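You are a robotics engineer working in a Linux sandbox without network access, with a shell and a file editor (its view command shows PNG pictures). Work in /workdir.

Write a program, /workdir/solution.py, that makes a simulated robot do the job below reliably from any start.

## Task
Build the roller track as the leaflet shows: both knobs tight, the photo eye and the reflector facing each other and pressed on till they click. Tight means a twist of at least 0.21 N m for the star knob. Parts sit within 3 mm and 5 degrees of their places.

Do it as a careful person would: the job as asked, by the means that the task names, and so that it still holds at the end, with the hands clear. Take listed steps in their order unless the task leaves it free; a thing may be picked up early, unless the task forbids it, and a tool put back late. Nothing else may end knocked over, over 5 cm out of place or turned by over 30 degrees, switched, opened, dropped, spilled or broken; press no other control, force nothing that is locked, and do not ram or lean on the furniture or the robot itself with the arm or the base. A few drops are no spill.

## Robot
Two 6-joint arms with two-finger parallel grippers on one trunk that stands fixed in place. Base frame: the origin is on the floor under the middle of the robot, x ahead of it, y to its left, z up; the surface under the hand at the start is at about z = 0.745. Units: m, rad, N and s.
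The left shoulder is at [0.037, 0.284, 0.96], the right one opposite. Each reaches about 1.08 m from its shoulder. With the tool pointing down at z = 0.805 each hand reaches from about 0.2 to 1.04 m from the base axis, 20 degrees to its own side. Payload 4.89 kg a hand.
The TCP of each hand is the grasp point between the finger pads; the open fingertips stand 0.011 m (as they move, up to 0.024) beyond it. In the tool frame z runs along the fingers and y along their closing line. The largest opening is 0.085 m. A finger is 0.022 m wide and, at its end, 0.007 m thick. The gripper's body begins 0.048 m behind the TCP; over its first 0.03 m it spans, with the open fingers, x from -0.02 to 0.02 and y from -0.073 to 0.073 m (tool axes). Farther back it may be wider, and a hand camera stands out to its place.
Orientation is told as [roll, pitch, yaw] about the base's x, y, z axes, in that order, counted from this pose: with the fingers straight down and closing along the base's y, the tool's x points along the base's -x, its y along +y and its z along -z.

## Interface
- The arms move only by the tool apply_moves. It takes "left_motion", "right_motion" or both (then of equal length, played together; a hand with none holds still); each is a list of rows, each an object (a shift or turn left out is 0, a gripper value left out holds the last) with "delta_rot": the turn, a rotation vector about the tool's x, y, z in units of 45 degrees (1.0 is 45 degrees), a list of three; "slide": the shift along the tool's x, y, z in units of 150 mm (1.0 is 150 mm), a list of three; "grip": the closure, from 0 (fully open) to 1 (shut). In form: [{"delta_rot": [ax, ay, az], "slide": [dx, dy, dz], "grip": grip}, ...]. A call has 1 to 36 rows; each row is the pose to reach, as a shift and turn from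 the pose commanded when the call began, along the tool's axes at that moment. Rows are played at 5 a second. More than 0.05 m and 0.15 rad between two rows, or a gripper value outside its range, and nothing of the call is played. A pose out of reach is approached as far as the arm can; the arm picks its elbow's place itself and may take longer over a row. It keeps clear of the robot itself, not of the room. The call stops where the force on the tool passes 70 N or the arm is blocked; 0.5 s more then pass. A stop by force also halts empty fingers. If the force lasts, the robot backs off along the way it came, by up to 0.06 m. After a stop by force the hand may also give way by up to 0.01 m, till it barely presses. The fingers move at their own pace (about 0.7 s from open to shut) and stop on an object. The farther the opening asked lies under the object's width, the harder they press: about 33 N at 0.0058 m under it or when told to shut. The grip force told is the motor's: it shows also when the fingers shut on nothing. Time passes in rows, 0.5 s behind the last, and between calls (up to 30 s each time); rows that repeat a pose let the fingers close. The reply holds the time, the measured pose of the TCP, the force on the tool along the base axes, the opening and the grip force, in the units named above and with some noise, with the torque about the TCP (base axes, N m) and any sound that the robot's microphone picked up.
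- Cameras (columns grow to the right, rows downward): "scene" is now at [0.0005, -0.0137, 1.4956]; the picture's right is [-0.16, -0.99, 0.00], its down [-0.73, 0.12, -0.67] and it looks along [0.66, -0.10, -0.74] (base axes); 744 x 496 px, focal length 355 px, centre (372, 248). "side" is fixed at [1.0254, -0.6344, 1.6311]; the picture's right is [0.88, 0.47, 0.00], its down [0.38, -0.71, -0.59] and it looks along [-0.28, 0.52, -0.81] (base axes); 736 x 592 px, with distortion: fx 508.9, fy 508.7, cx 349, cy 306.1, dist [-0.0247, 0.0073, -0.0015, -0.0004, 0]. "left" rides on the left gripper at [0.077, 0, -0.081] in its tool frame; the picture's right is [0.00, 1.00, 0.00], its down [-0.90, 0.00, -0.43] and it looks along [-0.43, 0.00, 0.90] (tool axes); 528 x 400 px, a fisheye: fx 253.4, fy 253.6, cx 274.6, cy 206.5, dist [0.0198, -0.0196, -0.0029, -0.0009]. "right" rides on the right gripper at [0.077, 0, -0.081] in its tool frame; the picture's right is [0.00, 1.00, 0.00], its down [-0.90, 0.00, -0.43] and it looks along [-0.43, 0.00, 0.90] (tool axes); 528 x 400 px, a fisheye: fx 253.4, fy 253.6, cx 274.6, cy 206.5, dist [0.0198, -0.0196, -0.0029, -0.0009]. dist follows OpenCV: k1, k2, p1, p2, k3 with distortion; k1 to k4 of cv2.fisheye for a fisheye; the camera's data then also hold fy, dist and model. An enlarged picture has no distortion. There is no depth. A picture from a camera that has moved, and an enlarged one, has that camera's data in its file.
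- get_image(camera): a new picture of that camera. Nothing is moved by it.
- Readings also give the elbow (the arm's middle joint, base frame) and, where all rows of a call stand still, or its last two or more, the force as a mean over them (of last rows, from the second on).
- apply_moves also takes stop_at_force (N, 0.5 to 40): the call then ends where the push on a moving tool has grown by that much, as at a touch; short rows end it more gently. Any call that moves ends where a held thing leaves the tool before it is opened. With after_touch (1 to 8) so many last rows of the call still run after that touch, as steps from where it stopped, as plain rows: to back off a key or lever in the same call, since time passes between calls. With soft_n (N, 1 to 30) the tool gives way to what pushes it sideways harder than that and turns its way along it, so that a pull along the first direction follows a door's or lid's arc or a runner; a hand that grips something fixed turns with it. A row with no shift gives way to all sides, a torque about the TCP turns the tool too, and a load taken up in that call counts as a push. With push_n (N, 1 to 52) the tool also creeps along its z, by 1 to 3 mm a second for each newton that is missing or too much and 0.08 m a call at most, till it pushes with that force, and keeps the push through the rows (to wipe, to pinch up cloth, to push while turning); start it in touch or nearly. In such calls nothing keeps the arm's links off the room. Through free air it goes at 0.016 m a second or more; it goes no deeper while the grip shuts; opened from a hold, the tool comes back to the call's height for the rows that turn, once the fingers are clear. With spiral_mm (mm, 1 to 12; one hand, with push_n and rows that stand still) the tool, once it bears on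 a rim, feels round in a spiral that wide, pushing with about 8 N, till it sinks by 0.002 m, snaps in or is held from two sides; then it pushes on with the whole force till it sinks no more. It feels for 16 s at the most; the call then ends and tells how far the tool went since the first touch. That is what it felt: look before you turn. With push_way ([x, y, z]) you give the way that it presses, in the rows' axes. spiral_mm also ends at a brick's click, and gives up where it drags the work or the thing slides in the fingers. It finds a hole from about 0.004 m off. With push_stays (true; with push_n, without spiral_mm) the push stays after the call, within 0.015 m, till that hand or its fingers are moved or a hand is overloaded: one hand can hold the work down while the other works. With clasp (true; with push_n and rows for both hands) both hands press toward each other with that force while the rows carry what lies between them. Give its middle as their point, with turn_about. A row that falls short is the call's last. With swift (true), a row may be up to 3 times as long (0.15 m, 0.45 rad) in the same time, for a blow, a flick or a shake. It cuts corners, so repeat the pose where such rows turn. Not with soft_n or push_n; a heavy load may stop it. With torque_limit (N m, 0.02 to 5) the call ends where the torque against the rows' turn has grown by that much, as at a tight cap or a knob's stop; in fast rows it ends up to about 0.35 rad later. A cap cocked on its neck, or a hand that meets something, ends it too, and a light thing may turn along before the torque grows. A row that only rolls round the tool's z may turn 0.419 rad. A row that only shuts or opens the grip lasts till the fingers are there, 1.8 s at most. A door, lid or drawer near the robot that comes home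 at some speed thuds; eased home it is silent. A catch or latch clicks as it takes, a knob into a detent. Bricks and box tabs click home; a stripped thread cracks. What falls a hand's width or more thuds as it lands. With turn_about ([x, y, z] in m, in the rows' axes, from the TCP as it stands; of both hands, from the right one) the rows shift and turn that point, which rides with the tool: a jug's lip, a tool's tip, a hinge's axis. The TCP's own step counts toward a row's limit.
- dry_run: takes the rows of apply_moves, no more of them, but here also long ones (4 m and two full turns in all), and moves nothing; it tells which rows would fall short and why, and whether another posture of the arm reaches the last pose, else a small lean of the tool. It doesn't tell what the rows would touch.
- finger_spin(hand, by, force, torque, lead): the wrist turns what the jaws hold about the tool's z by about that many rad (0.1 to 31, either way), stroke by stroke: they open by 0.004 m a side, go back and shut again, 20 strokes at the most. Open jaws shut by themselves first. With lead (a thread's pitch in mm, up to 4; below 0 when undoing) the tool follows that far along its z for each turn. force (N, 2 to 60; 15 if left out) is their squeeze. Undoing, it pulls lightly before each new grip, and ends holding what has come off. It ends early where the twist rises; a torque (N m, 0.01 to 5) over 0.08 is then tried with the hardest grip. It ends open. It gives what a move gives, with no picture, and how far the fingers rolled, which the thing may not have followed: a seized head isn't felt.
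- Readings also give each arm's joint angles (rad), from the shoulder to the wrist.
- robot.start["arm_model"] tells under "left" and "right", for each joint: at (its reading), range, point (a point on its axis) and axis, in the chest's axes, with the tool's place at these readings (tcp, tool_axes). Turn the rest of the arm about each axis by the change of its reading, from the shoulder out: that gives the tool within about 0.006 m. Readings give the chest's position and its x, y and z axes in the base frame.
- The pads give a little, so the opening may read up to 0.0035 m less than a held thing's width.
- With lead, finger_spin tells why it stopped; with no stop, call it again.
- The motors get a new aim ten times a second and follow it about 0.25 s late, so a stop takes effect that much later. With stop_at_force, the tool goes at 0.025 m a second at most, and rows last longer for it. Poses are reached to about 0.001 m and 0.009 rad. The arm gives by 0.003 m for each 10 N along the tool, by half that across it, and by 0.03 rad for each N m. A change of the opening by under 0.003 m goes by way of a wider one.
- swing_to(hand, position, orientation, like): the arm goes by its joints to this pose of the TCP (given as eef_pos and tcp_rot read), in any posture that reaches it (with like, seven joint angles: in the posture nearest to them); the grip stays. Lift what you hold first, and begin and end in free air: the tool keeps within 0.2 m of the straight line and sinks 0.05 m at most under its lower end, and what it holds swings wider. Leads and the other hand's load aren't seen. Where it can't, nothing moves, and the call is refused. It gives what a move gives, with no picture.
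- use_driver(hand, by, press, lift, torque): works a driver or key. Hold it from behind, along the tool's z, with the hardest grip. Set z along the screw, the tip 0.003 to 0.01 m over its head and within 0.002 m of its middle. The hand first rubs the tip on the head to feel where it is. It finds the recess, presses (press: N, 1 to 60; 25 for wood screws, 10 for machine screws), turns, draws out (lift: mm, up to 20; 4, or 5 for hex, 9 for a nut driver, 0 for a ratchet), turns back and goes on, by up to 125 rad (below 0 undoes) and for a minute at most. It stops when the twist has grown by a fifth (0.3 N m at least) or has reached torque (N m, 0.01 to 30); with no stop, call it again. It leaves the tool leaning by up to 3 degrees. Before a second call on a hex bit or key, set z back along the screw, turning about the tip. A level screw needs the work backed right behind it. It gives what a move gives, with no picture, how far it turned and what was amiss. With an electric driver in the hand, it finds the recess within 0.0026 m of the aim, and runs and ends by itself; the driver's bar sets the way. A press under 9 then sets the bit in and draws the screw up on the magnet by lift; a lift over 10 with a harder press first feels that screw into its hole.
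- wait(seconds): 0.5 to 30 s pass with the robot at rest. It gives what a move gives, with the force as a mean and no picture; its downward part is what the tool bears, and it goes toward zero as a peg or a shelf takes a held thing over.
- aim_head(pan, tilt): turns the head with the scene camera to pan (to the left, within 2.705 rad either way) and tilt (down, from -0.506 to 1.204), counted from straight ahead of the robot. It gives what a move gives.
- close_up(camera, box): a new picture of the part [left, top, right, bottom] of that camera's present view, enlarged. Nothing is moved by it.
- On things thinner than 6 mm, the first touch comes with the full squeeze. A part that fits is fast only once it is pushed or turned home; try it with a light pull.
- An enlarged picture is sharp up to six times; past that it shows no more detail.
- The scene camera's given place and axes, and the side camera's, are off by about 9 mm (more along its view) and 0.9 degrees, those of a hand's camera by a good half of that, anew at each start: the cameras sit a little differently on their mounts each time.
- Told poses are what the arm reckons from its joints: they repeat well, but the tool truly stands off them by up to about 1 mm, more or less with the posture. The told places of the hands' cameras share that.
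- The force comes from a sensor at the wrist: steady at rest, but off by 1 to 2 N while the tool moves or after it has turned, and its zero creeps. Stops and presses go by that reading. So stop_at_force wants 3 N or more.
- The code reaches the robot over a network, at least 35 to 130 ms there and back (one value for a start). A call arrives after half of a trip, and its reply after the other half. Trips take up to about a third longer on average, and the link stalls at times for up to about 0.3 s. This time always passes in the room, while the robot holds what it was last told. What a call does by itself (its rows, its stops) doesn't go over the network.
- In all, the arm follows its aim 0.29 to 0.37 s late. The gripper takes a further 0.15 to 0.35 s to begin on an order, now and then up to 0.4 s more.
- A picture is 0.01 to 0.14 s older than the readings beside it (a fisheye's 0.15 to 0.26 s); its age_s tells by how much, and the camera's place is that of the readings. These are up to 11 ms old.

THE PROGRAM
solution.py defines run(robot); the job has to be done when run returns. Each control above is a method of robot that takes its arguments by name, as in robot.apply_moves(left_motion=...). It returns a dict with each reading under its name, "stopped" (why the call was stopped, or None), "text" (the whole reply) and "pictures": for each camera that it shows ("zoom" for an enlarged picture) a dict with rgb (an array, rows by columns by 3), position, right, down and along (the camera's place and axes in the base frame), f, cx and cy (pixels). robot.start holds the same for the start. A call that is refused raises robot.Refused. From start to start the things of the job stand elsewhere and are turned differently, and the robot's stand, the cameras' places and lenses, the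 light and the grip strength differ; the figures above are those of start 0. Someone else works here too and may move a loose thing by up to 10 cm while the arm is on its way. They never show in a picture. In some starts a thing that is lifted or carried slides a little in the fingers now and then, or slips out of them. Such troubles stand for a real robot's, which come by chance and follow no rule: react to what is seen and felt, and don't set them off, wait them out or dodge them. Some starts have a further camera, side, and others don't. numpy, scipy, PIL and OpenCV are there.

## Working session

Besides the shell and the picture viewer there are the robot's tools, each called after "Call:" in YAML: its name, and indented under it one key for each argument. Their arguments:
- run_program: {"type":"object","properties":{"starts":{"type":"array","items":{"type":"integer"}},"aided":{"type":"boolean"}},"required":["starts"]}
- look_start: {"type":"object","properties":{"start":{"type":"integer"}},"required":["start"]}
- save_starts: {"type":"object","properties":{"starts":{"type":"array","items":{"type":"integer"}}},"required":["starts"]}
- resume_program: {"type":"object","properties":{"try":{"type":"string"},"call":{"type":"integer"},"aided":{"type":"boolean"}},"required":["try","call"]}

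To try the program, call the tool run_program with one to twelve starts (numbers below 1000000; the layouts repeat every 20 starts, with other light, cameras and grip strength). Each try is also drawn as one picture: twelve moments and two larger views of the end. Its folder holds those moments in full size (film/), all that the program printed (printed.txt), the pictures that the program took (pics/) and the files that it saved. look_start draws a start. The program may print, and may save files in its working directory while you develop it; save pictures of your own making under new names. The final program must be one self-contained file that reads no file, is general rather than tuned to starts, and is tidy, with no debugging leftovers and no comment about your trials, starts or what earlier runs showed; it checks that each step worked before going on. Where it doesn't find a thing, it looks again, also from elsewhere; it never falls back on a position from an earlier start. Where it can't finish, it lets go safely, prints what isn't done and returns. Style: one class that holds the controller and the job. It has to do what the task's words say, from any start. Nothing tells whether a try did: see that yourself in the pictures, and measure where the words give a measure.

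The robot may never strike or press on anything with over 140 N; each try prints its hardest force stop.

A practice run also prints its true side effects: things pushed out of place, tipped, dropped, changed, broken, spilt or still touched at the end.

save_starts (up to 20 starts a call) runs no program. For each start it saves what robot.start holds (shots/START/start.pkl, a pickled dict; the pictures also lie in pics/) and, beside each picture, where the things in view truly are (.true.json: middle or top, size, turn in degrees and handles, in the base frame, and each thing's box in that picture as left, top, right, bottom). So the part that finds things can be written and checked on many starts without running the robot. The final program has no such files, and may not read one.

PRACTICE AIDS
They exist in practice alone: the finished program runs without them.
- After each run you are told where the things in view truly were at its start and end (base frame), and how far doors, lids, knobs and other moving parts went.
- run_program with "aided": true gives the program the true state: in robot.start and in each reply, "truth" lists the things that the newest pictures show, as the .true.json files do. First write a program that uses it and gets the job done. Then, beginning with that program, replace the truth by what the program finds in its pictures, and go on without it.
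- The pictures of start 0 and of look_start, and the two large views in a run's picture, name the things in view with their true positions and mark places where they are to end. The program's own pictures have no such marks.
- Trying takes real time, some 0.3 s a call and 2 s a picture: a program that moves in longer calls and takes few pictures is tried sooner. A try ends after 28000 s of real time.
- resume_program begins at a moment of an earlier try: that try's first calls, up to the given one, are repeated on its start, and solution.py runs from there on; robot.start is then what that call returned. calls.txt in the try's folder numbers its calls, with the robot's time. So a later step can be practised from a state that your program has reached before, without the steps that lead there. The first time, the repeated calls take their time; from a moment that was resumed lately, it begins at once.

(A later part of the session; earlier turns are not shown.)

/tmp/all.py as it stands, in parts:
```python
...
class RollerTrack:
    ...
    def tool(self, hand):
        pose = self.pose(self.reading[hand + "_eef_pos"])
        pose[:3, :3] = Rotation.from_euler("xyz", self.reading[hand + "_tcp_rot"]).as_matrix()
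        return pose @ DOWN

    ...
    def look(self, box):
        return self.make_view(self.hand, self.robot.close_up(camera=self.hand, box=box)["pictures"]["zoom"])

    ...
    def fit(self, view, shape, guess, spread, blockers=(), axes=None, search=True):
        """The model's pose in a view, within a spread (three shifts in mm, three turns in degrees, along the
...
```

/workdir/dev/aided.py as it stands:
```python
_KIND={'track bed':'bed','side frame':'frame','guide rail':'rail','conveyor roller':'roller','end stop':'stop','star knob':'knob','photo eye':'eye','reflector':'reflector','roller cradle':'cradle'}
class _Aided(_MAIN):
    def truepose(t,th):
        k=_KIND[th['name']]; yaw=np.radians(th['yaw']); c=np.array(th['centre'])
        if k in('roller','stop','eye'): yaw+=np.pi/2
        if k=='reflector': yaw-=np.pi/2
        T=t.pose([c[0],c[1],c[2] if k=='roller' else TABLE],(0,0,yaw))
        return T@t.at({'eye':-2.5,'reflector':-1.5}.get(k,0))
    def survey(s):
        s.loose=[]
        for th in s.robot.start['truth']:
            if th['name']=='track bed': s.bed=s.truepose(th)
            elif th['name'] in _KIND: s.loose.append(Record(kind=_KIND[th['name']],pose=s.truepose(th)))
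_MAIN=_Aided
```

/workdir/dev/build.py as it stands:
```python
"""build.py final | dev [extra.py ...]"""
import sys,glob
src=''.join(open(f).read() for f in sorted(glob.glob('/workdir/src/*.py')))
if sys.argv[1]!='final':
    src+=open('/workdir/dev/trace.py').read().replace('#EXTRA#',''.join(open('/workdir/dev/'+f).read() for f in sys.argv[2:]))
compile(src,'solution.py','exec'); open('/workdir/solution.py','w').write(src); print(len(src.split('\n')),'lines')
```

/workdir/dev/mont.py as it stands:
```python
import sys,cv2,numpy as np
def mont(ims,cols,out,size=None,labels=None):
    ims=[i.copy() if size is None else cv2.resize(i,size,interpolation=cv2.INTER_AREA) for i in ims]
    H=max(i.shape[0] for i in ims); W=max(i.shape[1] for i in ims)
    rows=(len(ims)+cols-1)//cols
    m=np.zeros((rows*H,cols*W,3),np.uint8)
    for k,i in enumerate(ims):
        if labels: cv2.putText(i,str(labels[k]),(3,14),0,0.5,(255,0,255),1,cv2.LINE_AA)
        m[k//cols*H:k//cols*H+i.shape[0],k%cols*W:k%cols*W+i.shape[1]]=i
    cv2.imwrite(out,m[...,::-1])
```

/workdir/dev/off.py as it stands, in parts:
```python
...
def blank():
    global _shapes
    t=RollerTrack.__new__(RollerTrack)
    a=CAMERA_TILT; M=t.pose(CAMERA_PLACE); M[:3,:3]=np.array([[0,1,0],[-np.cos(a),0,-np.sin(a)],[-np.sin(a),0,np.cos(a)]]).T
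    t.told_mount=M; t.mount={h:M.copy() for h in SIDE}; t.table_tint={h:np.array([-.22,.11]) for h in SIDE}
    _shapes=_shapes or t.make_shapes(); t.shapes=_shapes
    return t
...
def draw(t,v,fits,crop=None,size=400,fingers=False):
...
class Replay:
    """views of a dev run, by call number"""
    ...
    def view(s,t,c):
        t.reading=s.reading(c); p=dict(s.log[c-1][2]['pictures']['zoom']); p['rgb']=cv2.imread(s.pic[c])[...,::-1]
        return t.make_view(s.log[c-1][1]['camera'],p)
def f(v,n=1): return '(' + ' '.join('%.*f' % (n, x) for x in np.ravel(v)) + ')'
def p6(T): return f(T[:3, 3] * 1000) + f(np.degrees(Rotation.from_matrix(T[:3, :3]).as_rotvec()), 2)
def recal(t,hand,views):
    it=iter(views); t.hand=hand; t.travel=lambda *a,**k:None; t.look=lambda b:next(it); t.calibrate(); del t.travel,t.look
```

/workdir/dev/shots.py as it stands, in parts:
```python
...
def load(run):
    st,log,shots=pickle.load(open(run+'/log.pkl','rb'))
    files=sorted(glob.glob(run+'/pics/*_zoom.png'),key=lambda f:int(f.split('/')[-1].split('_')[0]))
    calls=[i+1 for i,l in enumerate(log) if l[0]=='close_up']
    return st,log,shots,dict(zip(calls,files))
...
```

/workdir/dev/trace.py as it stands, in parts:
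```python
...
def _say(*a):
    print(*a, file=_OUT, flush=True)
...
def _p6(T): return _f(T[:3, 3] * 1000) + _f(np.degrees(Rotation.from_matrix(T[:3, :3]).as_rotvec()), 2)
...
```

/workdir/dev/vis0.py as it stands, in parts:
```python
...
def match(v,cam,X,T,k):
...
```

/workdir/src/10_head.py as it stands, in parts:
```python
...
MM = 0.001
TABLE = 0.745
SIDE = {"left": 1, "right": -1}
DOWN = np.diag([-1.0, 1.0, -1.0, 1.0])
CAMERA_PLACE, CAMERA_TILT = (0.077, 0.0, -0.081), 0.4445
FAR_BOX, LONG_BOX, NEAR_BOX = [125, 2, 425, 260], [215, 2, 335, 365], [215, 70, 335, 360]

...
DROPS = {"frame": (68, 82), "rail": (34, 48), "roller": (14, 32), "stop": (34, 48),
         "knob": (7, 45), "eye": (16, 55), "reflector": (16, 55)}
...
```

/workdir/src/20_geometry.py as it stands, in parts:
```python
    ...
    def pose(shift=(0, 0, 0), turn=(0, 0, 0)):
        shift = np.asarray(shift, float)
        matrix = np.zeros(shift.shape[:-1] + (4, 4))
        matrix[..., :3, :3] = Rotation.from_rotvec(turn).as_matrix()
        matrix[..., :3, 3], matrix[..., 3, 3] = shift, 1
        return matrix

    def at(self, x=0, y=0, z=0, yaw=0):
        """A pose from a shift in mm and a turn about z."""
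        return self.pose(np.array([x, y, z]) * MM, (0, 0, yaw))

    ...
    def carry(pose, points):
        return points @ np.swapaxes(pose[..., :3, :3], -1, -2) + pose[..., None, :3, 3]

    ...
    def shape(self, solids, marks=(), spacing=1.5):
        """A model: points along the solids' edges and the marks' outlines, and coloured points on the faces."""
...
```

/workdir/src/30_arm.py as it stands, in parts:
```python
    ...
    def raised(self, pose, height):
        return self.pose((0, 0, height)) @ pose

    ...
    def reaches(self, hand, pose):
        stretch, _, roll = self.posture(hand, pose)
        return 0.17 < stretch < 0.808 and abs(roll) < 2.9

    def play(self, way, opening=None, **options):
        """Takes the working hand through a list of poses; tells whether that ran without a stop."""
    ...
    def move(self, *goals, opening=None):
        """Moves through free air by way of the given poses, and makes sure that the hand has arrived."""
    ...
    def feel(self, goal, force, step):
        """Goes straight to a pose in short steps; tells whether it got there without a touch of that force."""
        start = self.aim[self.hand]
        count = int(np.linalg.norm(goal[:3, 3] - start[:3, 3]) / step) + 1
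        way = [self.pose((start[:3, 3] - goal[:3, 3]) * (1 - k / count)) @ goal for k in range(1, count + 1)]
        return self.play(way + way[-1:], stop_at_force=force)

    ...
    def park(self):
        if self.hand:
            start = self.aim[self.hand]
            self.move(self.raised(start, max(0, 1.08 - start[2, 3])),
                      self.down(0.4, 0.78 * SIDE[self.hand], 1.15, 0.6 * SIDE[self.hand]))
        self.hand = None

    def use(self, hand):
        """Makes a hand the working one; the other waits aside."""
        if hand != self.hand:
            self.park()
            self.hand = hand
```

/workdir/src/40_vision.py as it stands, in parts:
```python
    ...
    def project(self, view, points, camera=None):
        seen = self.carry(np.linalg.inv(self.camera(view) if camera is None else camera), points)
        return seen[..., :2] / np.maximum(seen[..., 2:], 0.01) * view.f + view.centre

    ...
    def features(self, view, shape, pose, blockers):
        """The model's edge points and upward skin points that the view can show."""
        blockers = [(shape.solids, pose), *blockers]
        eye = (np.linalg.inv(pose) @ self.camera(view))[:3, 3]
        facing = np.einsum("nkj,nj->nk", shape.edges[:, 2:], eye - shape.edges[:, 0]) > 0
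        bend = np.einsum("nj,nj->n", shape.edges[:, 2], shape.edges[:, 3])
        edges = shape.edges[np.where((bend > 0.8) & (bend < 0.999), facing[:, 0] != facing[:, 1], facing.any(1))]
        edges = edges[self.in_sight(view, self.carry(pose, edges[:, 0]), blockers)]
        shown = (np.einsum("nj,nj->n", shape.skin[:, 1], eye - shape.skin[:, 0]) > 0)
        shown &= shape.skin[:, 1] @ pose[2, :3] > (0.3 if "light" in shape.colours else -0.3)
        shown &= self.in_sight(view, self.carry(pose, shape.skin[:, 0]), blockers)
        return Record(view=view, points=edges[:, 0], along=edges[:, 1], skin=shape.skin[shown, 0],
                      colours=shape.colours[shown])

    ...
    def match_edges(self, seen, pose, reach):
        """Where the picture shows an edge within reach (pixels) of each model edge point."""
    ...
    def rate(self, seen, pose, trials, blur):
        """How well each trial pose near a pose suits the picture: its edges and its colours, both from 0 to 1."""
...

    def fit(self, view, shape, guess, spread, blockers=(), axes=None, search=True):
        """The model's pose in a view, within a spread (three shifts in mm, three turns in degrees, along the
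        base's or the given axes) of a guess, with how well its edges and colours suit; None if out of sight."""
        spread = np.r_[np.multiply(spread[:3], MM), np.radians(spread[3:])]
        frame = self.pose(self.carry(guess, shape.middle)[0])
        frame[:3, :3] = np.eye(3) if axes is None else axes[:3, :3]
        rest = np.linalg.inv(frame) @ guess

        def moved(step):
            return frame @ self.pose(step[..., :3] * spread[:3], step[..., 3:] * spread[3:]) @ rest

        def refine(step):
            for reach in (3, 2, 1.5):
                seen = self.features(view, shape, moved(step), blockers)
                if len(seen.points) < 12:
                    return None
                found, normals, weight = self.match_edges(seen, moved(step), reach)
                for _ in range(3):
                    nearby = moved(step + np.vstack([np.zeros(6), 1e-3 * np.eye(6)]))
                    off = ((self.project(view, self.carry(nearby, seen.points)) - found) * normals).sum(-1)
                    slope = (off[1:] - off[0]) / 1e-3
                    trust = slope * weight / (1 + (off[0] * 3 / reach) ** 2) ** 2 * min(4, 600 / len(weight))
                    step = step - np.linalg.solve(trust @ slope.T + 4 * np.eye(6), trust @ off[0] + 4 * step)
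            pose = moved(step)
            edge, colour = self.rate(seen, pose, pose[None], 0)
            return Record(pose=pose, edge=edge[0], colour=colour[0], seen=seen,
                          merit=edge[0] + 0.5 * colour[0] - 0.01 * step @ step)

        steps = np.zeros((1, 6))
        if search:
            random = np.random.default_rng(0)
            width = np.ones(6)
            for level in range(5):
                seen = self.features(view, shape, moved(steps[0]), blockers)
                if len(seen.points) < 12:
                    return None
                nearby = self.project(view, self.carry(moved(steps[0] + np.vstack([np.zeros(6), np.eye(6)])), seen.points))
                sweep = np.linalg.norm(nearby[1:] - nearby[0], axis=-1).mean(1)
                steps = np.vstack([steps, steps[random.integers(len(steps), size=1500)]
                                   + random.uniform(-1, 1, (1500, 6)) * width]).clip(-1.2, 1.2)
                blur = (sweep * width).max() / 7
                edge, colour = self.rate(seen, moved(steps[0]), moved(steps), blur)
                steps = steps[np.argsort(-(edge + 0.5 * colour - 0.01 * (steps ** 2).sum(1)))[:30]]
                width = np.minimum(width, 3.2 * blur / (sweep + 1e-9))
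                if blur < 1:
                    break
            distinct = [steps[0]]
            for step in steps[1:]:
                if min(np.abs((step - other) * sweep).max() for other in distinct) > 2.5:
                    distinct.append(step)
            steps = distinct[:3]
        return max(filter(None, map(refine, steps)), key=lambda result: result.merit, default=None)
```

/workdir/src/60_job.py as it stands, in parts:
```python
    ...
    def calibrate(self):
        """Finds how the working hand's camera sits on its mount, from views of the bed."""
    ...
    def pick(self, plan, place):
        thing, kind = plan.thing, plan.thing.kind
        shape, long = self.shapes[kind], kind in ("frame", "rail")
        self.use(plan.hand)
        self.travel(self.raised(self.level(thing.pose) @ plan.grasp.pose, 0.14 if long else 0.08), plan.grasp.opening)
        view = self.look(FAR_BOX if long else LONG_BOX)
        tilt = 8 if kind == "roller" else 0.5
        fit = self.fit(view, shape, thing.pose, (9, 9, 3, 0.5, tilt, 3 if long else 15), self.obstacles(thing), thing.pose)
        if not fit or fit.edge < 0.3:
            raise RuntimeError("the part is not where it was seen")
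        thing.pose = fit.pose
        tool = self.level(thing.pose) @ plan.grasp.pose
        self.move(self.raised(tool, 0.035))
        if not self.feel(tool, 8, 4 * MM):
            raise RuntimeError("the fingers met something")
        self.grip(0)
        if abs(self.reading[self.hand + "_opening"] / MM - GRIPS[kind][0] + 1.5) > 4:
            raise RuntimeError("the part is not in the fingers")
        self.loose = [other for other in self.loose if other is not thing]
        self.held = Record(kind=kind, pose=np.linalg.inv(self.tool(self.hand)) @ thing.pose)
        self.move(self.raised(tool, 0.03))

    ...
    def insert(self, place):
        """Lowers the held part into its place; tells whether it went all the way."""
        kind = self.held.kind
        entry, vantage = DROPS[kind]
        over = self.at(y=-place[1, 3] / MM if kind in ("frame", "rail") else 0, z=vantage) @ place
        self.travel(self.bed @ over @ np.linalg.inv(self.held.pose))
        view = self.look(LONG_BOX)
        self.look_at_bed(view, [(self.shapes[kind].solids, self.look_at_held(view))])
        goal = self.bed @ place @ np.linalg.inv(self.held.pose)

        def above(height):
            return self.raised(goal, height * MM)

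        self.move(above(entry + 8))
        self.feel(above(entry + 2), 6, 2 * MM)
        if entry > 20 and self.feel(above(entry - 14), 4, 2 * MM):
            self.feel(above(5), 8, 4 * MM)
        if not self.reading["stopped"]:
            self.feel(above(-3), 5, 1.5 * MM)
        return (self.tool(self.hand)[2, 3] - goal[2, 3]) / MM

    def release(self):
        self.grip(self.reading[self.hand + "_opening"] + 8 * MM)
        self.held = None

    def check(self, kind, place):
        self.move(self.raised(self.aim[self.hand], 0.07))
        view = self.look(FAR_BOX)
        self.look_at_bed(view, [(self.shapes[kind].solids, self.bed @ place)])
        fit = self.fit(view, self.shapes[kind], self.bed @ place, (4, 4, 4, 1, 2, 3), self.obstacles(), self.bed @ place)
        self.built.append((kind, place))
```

```bash
cd /workdir && grep -B9 'LEFT roller 11.7' runs/011_start0/dev.txt | cut -c1-150; grep -B9 'LEFT frame 42' runs/011_start2/dev.txt | cut -c1-150; python3 - <<'E'
import pickle,re
st,log,sh=pickle.load(open('/workdir/runs/011_start2/log.pkl','rb'))
r=log[-1][2]; print(r['stopped'], len(log[-1][1]['right_motion'])); print('\n'.join(l for l in r['text'].split('\n') if 'right' in l or not re.match('left|chest|head',l)))
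st,log,sh=pickle.load(open('/workdir/runs/011_start3/log.pkl','rb'))
r=log[-1][2]; print(r['stopped']); print([l for l in r['text'].split('\n') if not re.match('left_|right_|chest|head',l)])
import numpy as np
for s in range(20):
    st=pickle.load(open('/workdir/shots/%d/start.pkl'%s,'rb')); print(s,np.round(st['left_eef_pos'],2),np.round(st['right_eef_pos'],2),np.round(st['left_tcp_rot'],1),np.round(st['right_tcp_rot'],1),np.round(st['chest position'],3)) if s<8 else 0
E
```

```text
  #57 r   (682.7 182.7 31.4) F(0.3 0.3 0.3) T(-0.03 0.04 0.00) o23.6 g33 
  #58 r   (682.7 182.7 60.9) F(0.3 -0.7 -0.9) T(0.10 0.05 0.00) o23.6 g33 
> insert  t=141
  #59 r   (592.7 50.6 93.4) F(-0.9 1.0 1.0) T(-0.14 -0.18 0.05) o23.6 g33 
    fit roller d(2.6 0.4 -0.9)(0.09 -1.28 -0.12) e0.56 c0.72 n205
    fit track d(-0.0 0.5 0.3)(-0.14 0.16 0.05) e0.65 c0.92 n757
  #61 r   (591.6 49.9 84.9) F(-0.6 1.3 0.8) T(-0.20 -0.15 0.05) o23.6 g33 
  #62 r  {'stop_at_force': 6} (591.7 49.9 79.8) F(-0.6 0.1 -0.7) T(0.00 -0.07 0.00) o23.6 g32 
  #63 r  {'stop_at_force': 5} (591.7 50.1 74.7) F(0.4 0.0 0.7) T(0.00 0.01 -0.01) o23.6 g32 stopped in row 7 (right hand): the force on the tool chang
LEFT roller 11.7 held (-2.6 -0.4 1.0)(-0.09 1.28 0.12)
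> insert  t=73
  #27 r   (432.1 30.8 137.3) F(-1.6 -0.2 -5.0) T(0.10 -0.27 0.11) o15.9 g35 
  #28 r   (430.1 33.7 137.6) F(-1.8 0.6 -5.1) T(-0.01 -0.28 0.10) o15.9 g35 
    fit frame d(0.2 -0.1 -0.0)(0.04 0.08 -0.16) e0.77 c0.98 n240
    fit track d(0.1 0.4 0.2)(-0.03 -0.11 0.07) e0.54 c0.99 n239
  #30 r   (434.8 -11.8 131.8) F(-2.4 1.3 -5.5) T(-0.10 -0.35 0.11) o15.9 g34 
  #31 r  {'stop_at_force': 6} (434.7 -11.6 126.0) F(0.5 -0.1 -3.6) T(0.00 0.09 0.00) o15.9 g34 
  #32 r  {'stop_at_force': 4} (435.3 -11.4 109.8) F(0.0 -0.3 -3.3) T(0.07 -0.01 0.04) o15.9 g34 
  #33 r  {'stop_at_force': 8} (434.4 -11.2 98.1) F(1.3 0.8 -3.0) T(0.05 0.04 -0.03) o15.9 g34 stopped in row 6 (right hand): the force on the tool cha
LEFT frame 42.0 held (-0.3 0.5 -0.3)(0.09 -0.19 0.15)
None 20
time_s: 189.9
right_eef_pos: [0.2956, 0.2688, 0.8746]
right_tcp_rot: [0.002, 0.0, 1.313]
right_force: [-0.2, -0.2, -0.5]
right_wrist_torque: [0.02, -0.02, -0.03]
right_opening: 0.0383
right_grip_force: 0.0
right_joint angles: [1.056, 0.674, 0.0, 1.363, 2.035, 1.569, -0.257]
right_elbow: [0.1839, -0.1859, 1.2919]
right hand out of reach, approached as far as the arm can: row 11 (row 11: the arm would meet the other arm; short by 0.023 m and 0.035 rad)
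right joints allow a turn about the tool's z of: [0.0, -2.269]
None
['time_s: 6.4', 'left hand out of reach, approached as far as the arm can: row 6 (row 6: the arm would meet the other arm; short by 0.019 m and 0.0 rad)', "left joints allow a turn about the tool's z of: [3.491, -2.443]"]
0 [0.52 0.21 1.1 ] [ 0.63 -0.3   1.1 ] [0. 0. 0.] [0. 0. 0.] [ 0.   -0.    0.96]
1 [0.58 0.24 1.11] [ 0.54 -0.15  1.01] [0. 0. 0.] [ 0. -0. -0.] [ 0.   -0.    0.96]
2 [0.56 0.46 1.12] [ 0.59 -0.18  1.08] [0. 0. 0.] [-0.  0.  0.] [0.   0.   0.96]
3 [0.67 0.36 1.07] [ 0.55 -0.11  1.11] [0. 0. 0.] [0. 0. 0.] [ 0.   -0.    0.96]
4 [0.58 0.15 1.01] [ 0.49 -0.36  1.01] [0. 0. 0.] [0. 0. 0.] [-0.    0.    0.96]
5 [0.59 0.37 1.1 ] [ 0.67 -0.23  1.04] [0. 0. 0.] [ 0. -0.  0.] [-0.   -0.    0.96]
6 [0.62 0.34 1.05] [ 0.61 -0.19  1.01] [0. 0. 0.] [0. 0. 0.] [-0.    0.    0.96]
7 [0.51 0.22 1.11] [ 0.66 -0.28  1.02] [ 0.  0. -0.] [ 0.  0. -0.] [0.   0.   0.96]
```

View /workdir/runs/011_start2/film.png

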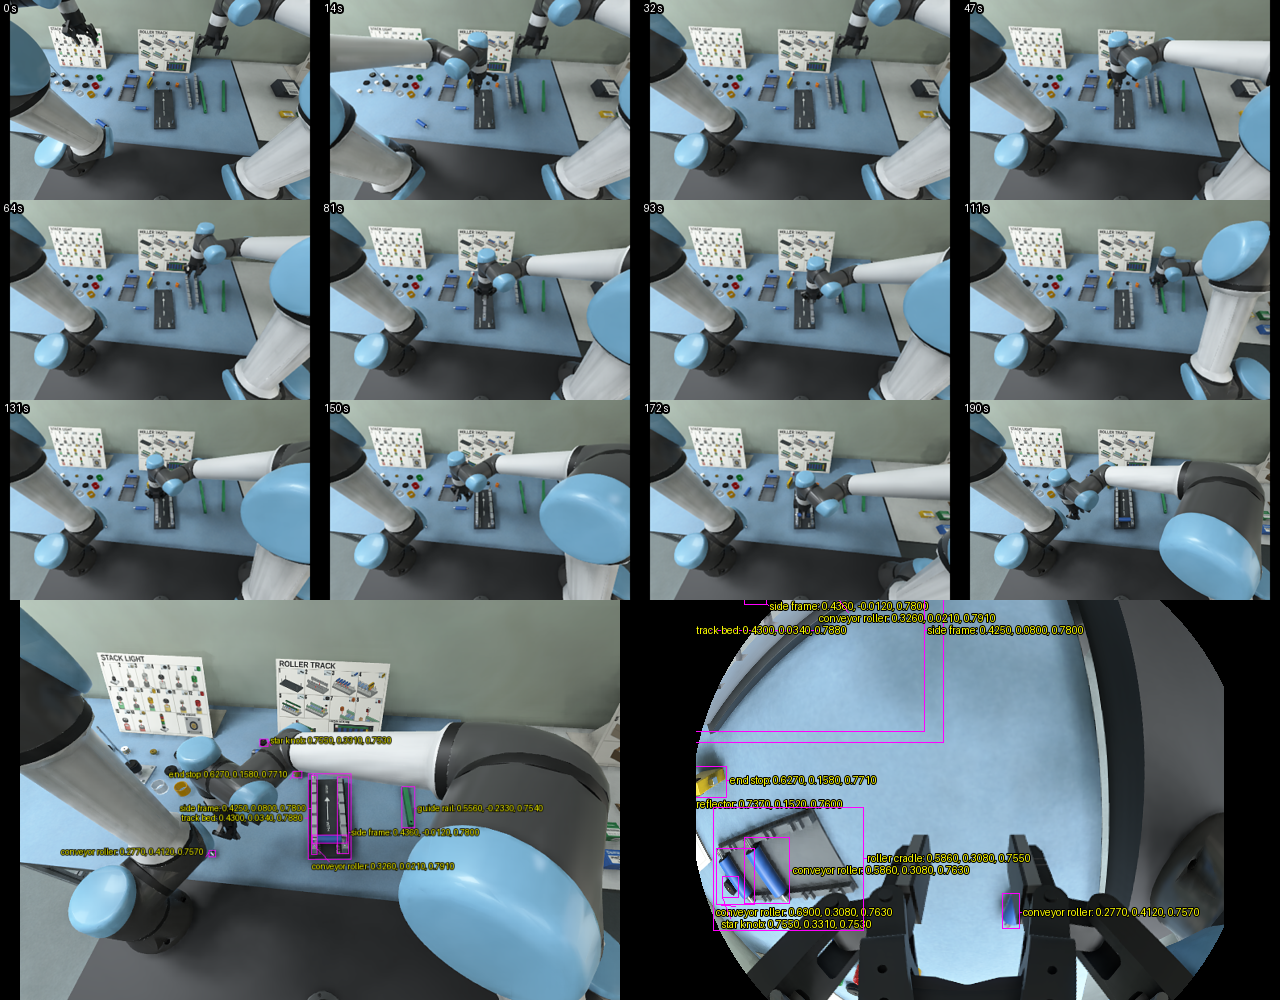

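```bash
cd /workdir
grep -n 'fit roller' runs/011_start0/dev.txt | head -20; python3 - <<'E'
import pickle
st,log,sh=pickle.load(open('/workdir/runs/011_start0/log.pkl','rb'))
print([(s[0],s[1]) for s in sh if s[1]=='roller'])
E
python3 dev/shots.py 011_start0 54,60,66 528
```

```text
82:    fit roller d(1.2 0.5 -2.3)(0.00 -0.06 0.47) e0.60 c0.68 n223
89:    fit roller d(2.6 0.4 -0.9)(0.09 -1.28 -0.12) e0.56 c0.72 n205
99:    fit roller d(1.8 -0.3 -1.9)(0.02 1.21 -0.84) e0.56 c0.74 n215
106:    fit roller d(0.1 0.3 -0.4)(-0.01 0.76 0.41) e0.65 c0.76 n230
113:    fit roller d(-0.7 0.1 0.9)(-0.07 0.79 -0.06) e0.61 c0.65 n186
123:    fit roller d(-0.8 -0.1 0.6)(0.01 1.58 -0.03) e0.69 c0.78 n212
127:    fit roller d(0.3 -0.6 -0.0)(0.01 1.02 -0.04) e0.67 c0.71 n224
134:    fit roller d(-0.2 0.2 -0.3)(-0.03 0.81 0.03) e0.64 c0.65 n187
144:    fit roller d(-2.2 -0.4 1.6)(0.01 0.08 -0.01) e0.68 c0.81 n204
148:    fit roller d(1.6 0.5 -3.0)(0.00 -0.71 0.32) e0.61 c0.68 n218
155:    fit roller d(-1.1 0.2 3.0)(-0.01 0.67 0.04) e0.64 c0.62 n202
165:    fit roller d(-1.1 0.1 1.1)(0.01 1.47 -0.14) e0.70 c0.78 n212
169:    fit roller d(1.2 0.9 -1.8)(0.00 0.25 0.27) e0.60 c0.65 n226
176:    fit roller d(-0.4 0.1 2.2)(-0.12 0.68 -0.03) e0.62 c0.62 n203
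186:    fit roller d(-0.8 -0.0 0.9)(0.02 1.91 0.08) e0.70 c0.76 n213
[(54, 'roller'), (60, 'roller'), (66, 'roller'), (71, 'roller'), (77, 'roller'), (83, 'roller'), (85, 'roller'), (91, 'roller'), (97, 'roller'), (99, 'roller'), (105, 'roller'), (111, 'roller'), (113, 'roller'), (119, 'roller'), (125, 'roller')]
```

View /tmp/m.png

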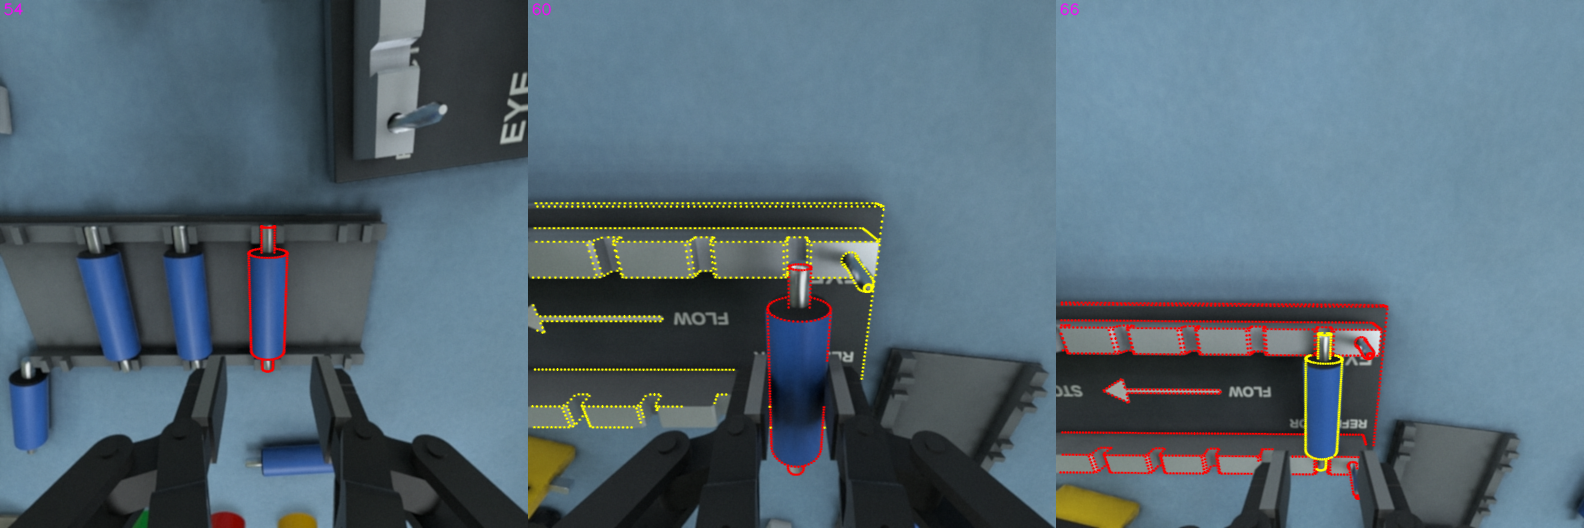

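```bash
cd /workdir && cat > /tmp/a.py <<'E'
exec(open('/workdir/dev/off.py').read())
t=blank(); R=Replay('011_start0'); t.bed=t.pose((.609,-.052,TABLE),(0,0,np.radians(-80)))
cs=list(R.pic)
for h,c in (('left',cs[:4]),('right',cs[4:8])): recal(t,h,[R.view(t,k) for k in c])
G=np.linalg.inv(t.at(0,0,15.8)@DOWN); ims=[]
for c in (60,77,91,105,119):
    v=R.view(t,c)
    for z in (0,2.3):
        g=v.tool@G@t.at(z=z)
        for sp,se in (((8,1.5,6,1,8,1),True),((3,1,1,.5,1,.5),True)):
            r=t.fit(v,t.shapes['roller'],g,sp,(),v.tool,se); print(c,z,sp,p6(np.linalg.inv(v.tool@G)@r.pose),'%.3f %.3f'%(r.edge,r.colour))
            if c in(60,105) and (z,sp[0]) in((0,8),(2.3,3)): ims.append(draw(t,v,[r],1.1,780))
mont(ims[:2],2,'/tmp/m.png')
E
python3 /tmp/a.py
```

```text
60 0 (8, 1.5, 6, 1, 8, 1) (2.6 0.4 -1.1)(0.07 -1.36 -0.14) 0.558 0.718
60 0 (3, 1, 1, 0.5, 1, 0.5) (1.2 0.3 0.5)(0.01 -0.17 -0.05) 0.541 0.697
60 2.3 (8, 1.5, 6, 1, 8, 1) (-0.2 0.1 2.1)(-0.01 0.84 -0.03) 0.563 0.670
60 2.3 (3, 1, 1, 0.5, 1, 0.5) (-0.2 0.1 2.1)(-0.01 0.81 -0.05) 0.563 0.664
77 0 (8, 1.5, 6, 1, 8, 1) (-0.7 0.1 0.8)(-0.07 0.78 -0.07) 0.609 0.649
77 0 (3, 1, 1, 0.5, 1, 0.5) (-0.5 0.1 0.7)(-0.03 0.66 -0.05) 0.608 0.649
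77 2.3 (8, 1.5, 6, 1, 8, 1) (-0.7 0.1 0.8)(-0.07 0.78 -0.06) 0.606 0.649
77 2.3 (3, 1, 1, 0.5, 1, 0.5) (-0.8 0.1 1.0)(-0.01 0.85 -0.08) 0.623 0.644
91 0 (8, 1.5, 6, 1, 8, 1) (-0.2 0.2 -0.3)(-0.03 0.81 0.05) 0.638 0.652
91 0 (3, 1, 1, 0.5, 1, 0.5) (-0.2 0.2 -0.4)(-0.01 0.78 0.04) 0.637 0.652
91 2.3 (8, 1.5, 6, 1, 8, 1) (-0.2 0.2 -0.3)(-0.03 0.83 0.03) 0.640 0.652
91 2.3 (3, 1, 1, 0.5, 1, 0.5) (-0.5 0.2 0.1)(0.03 1.01 0.04) 0.646 0.650
105 0 (8, 1.5, 6, 1, 8, 1) (-1.1 0.2 3.0)(-0.01 0.68 0.04) 0.645 0.619
105 0 (3, 1, 1, 0.5, 1, 0.5) (0.2 0.2 1.5)(-0.00 -0.32 0.01) 0.617 0.649
105 2.3 (8, 1.5, 6, 1, 8, 1) (-0.7 0.2 2.6)(0.00 0.42 0.01) 0.650 0.626
105 2.3 (3, 1, 1, 0.5, 1, 0.5) (-0.9 0.2 2.8)(-0.00 0.51 0.02) 0.652 0.619
119 0 (8, 1.5, 6, 1, 8, 1) (-0.4 0.1 2.2)(-0.11 0.68 -0.03) 0.620 0.621
119 0 (3, 1, 1, 0.5, 1, 0.5) (0.4 0.2 1.2)(-0.02 0.07 -0.01) 0.604 0.650
119 2.3 (8, 1.5, 6, 1, 8, 1) (-0.4 0.1 2.1)(-0.10 0.65 -0.03) 0.617 0.621
119 2.3 (3, 1, 1, 0.5, 1, 0.5) (-0.4 0.1 2.1)(-0.03 0.65 -0.03) 0.618 0.621
```

View /tmp/m.png

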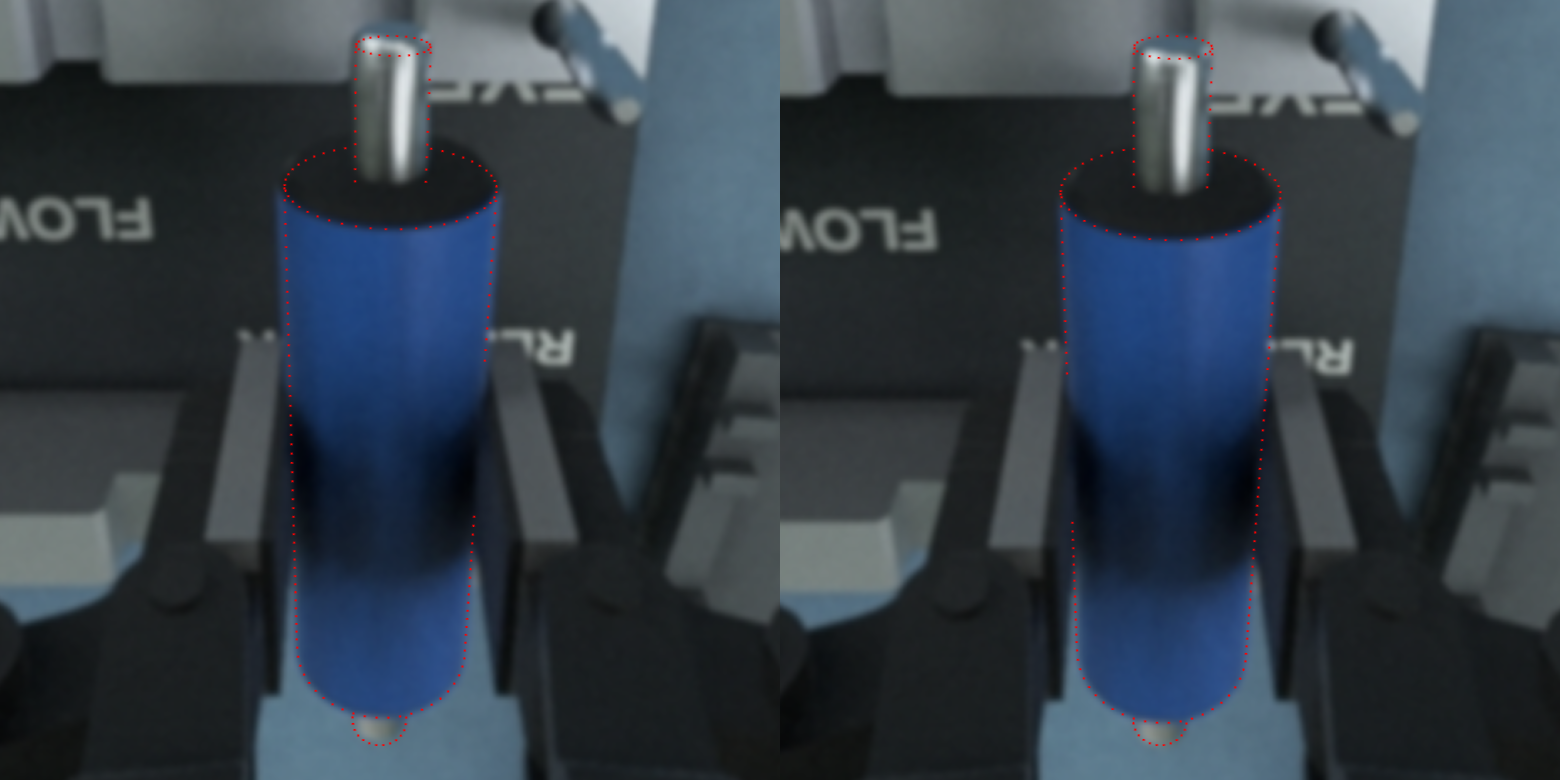

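```bash
cd /workdir && python3 - <<'E'
p='src/40_vision.py'; s=open(p).read()
s=s.replace('''        shown = (np.einsum("nj,nj->n", shape.skin[:, 1], eye - shape.skin[:, 0]) > 0)
''','''        rays = eye - shape.skin[:, 0]
        shown = np.einsum("nj,nj->n", shape.skin[:, 1], rays) > 0.35 * np.linalg.norm(rays, axis=1)
''')
a=s.index('        def refine(step):'); 
s=s[:a]+'''        def refine(step):
            seen = self.features(view, shape, moved(step), blockers)
            if len(seen.points) < 12:
                return None
            for reach in (3, 2, 2, 1.5):
                found, normals, weight = self.match_edges(seen, moved(step), reach)
                for _ in range(3):
                    nearby = moved(step + np.vstack([np.zeros(6), 1e-3 * np.eye(6)]))
                    off = ((self.project(view, self.carry(nearby, seen.points)) - found) * normals).sum(-1)
                    slope = (off[1:] - off[0]) / 1e-3
                    trust = slope * weight / (1 + (off[0] * 2.4 / reach) ** 2) ** 2 * min(2, 400 / len(weight))
                    firmness = trust @ slope.T + 4 * np.eye(6)
                    step = step - np.linalg.solve(firmness, trust @ off[0] + 4 * step)
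            pose = moved(step)
            edge, colour = self.rate(seen, pose, pose[None], 0)
            merit = np.mean(weight / (1 + (off[0] / 0.7) ** 2)) + 0.5 * edge[0] + 0.2 * colour[0] - 0.01 * step @ step
            return Record(pose=pose, edge=edge[0], colour=colour[0], merit=merit, seen=seen, step=step, firmness=firmness)

        def best_of(results):
            return max(filter(None, results), key=lambda result: result.merit, default=None)

        random, steps, width = np.random.default_rng(0), np.zeros((1, 6)), np.ones(6)
        for _ in range(5):
            seen = self.features(view, shape, moved(steps[0]), blockers)
            if len(seen.points) < 12:
                return None
            nearby = self.project(view, self.carry(moved(steps[0] + np.vstack([np.zeros(6), np.eye(6)])), seen.points))
            sweep = np.linalg.norm(nearby[1:] - nearby[0], axis=-1).mean(1)
            trials = steps[random.integers(len(steps), size=1500)] + random.uniform(-1, 1, (1500, 6)) * width
            steps, blur = np.vstack([steps, trials]).clip(-1.2, 1.2), (sweep * width).max() / 7
            edge, colour = self.rate(seen, moved(steps[0]), moved(steps), blur)
            steps = steps[np.argsort(-(edge + 0.5 * colour - 0.01 * (steps ** 2).sum(1)))[:30]]
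            width = np.minimum(width, 3.2 * blur / (sweep + 1e-9))
            if blur < 1:
                break
        distinct = [steps[0]]
        for step in steps[1:]:
            if min(np.abs((step - other) * sweep).max() for other in distinct) > 2.5:
                distinct.append(step)
        best = best_of(map(refine, distinct[:3] + [np.zeros(6)]))
        if best is None:
            return None
        sizes, ways = np.linalg.eigh(best.firmness / np.outer(sweep + 1, sweep + 1))
        weakest = ways[:, np.argmax(np.abs(ways).T @ sweep / sizes ** 0.5)] / (sweep + 1)
        return best_of([best] + [refine(best.step + shift * weakest) for shift in (-7, 7)])
'''
s=s.replace('blockers=(), axes=None, search=True):','blockers=(), axes=None):')
open(p,'w').write(s)
E
cat > /tmp/a.py <<'E'
exec(open('/workdir/dev/off.py').read())
t=blank(); R=Replay('011_start0'); t.bed=t.pose((.609,-.052,TABLE),(0,0,np.radians(-80)))
cs=list(R.pic)
for h,c in (('left',cs[:4]),('right',cs[4:8])): recal(t,h,[R.view(t,k) for k in c])
G=np.linalg.inv(t.at(0,0,15.8)@DOWN); ims=[]; rg=np.random.default_rng(1)
for c in (60,77,91,105,119):
    v=R.view(t,c); out=[]; t0=time.time()
    for k in range(8):
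        g=v.tool@G@t.pose(rg.uniform(-1,1,3)*(.006,.0005,.004),(0,rg.uniform(-.1,.1),0))
        r=t.fit(v,t.shapes['roller'],g,(8,1.5,6,1,8,1),(),v.tool); D=np.linalg.inv(v.tool@G)@r.pose
        out.append(f([D[0,3]*1000,D[2,3]*1000,r.merit*100],1))
    print(c,*out,'%.2f'%((time.time()-t0)/8), '%.2f %.2f'%(r.edge,r.colour))
E
python3 /tmp/a.py
```

```text
60 (-0.6 2.3 99.7) (-0.6 2.2 101.3) (0.3 1.3 100.4) (-0.6 2.3 100.5) (-0.5 2.2 99.3) (-0.5 2.2 99.0) (-0.5 2.2 99.4) (-0.6 2.3 99.8) 0.13 0.58 0.72
77 (-0.6 0.8 112.1) (-0.6 0.8 111.3) (-0.6 0.7 111.5) (-0.6 0.8 111.4) (-0.6 0.8 112.3) (-0.6 0.7 110.7) (-0.7 0.8 111.2) (-0.6 0.8 111.6) 0.12 0.62 0.71
91 (-0.2 -0.4 118.3) (-0.2 -0.4 118.3) (-0.2 -0.4 116.9) (-0.3 -0.3 117.6) (-0.2 -0.4 118.0) (-0.2 -0.4 117.6) (-0.2 -0.4 118.4) (-0.2 -0.4 118.6) 0.13 0.65 0.72
105 (-1.1 3.0 113.3) (-1.1 3.0 114.0) (-1.1 2.9 113.5) (-1.0 2.9 111.9) (-1.1 3.0 113.5) (-1.1 3.0 114.2) (-1.1 2.9 114.3) (-1.0 2.9 112.7) 0.11 0.66 0.70
119 (-0.4 2.2 112.3) (-0.4 2.2 111.7) (-0.5 2.2 112.1) (-0.4 2.2 111.3) (-0.4 2.2 112.1) (-0.5 2.2 112.2) (-0.4 2.2 111.5) (-0.5 2.2 111.6) 0.11 0.62 0.71
```

```bash
cd /workdir && python3 - <<'E'
p='src/10_head.py'; s=open(p).read()
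s=s.replace('FAR_BOX, LONG_BOX, NEAR_BOX = [125, 2, 425, 260], [215, 2, 335, 365], [215, 70, 335, 360]','FAR_BOX, LONG_BOX = [125, 2, 425, 260], [215, 2, 335, 365]\nNEAR_BOX, CLOSE_BOX = [215, 70, 335, 350], [190, 115, 360, 295]')
open(p,'w').write(s)
p='src/60_job.py'; s=open(p).read()
s=s.replace('view = self.look(FAR_BOX if long else LONG_BOX)','view = self.look(FAR_BOX if long else CLOSE_BOX)')
s=s.replace('''        view = self.look(LONG_BOX)
        self.look_at_bed''','''        view = self.look(LONG_BOX if kind in ("frame", "rail") else NEAR_BOX)
        self.look_at_bed''')
s=s.replace('''            self.feel(above(5), 8, 4 * MM)
''','''            any(self.feel(above(5), 10, 4 * MM) for _ in range(4))
''')
s=s.replace('''        return 0.17 < stretch''','XX')
open(p,'w').write(s)
p='src/30_arm.py'; s=open(p).read()
s=s.replace('''        return 0.17 < stretch < 0.808 and abs(roll) < 2.9''','''        from_other = np.hypot(pose[0, 3] - 0.06, pose[1, 3] + 0.42 * SIDE[hand])
        return 0.17 < stretch < 0.808 and abs(roll) < 2.9 and from_other > 0.36''')
open(p,'w').write(s)
E
cat > dev/exp1.py <<'E'
class _Exp(_MAIN):
    def refresh(s,thing):
        s.held=None; s.move(s.raised(s.aim[s.hand],1.02-s.aim[s.hand][2,3]),opening=.085); s.look(FAR_BOX)
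        c=[s.truepose(th) for th in s.robot.truth if _KIND.get(th['name'])==thing.kind]
        c=[p for p in c if p[2,3]<.77 and all(np.linalg.norm(p[:2,3]-o.pose[:2,3])>.008 for o in s.loose if o is not thing)]
        thing.pose=min(c,key=lambda p:np.linalg.norm(p[:2,3]-thing.pose[:2,3])); _say('refreshed',_p6(thing.pose))
    def run(s):
        s.survey(); s.use('right')
        for h in ('left','right'):
            s.use(h); s.calibrate(); _say('mount',_p6(np.linalg.inv(s.told_mount)@s.mount[h]),'bed',_p6(s.bed))
        for kind,place in s.steps():
            for k in range(3):
                plan=s.plan(kind,place,[t for t in s.loose if t.kind==kind])
                if plan is None or plan.turn is None: break
                _say('plan',kind,plan.hand,_p6(plan.thing.pose),_p6(plan.grasp.pose),plan.grasp.opening,plan.cost,plan.turn is None)
                try: s.pick(plan,place); break
                except RuntimeError: s.refresh(plan.thing)
            if not s.held: _say('SKIP',kind); continue
            place=place@plan.turn
            if kind in ('roller','knob'): s.held.pose=np.linalg.inv(plan.grasp.pose)
            for k in range(3):
                left=s.insert(place); _say('LEFT',kind,round(left,1),'held',_p6(np.linalg.inv(plan.grasp.pose@s.held.pose)))
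                if left<3 or kind in('knob','eye','reflector'): break
                s.move(s.raised(s.aim[s.hand],(DROPS[kind][1]-left)*MM))
            if kind=='knob':
                s.look(NEAR_BOX)
                for k in range(3):
                    s.reading=s.robot.finger_spin(hand=s.hand,by=25,force=15,torque=0.3,lead=1.0); s.aim[s.hand]=s.tool(s.hand); s.look(NEAR_BOX)
                s.held=None
            else:
                if kind in('eye','reflector'):
                    for k in range(8):
                        s.play([s.raised(s.aim[s.hand],-MM*j) for j in (.5,1,1,1)])
                    s.look(NEAR_BOX)
                s.release()
            s.check(kind,place)
        s.park()
_MAIN=_Exp
E
python3 dev/build.py dev aided.py exp1.py
```

```text
806 lines
```

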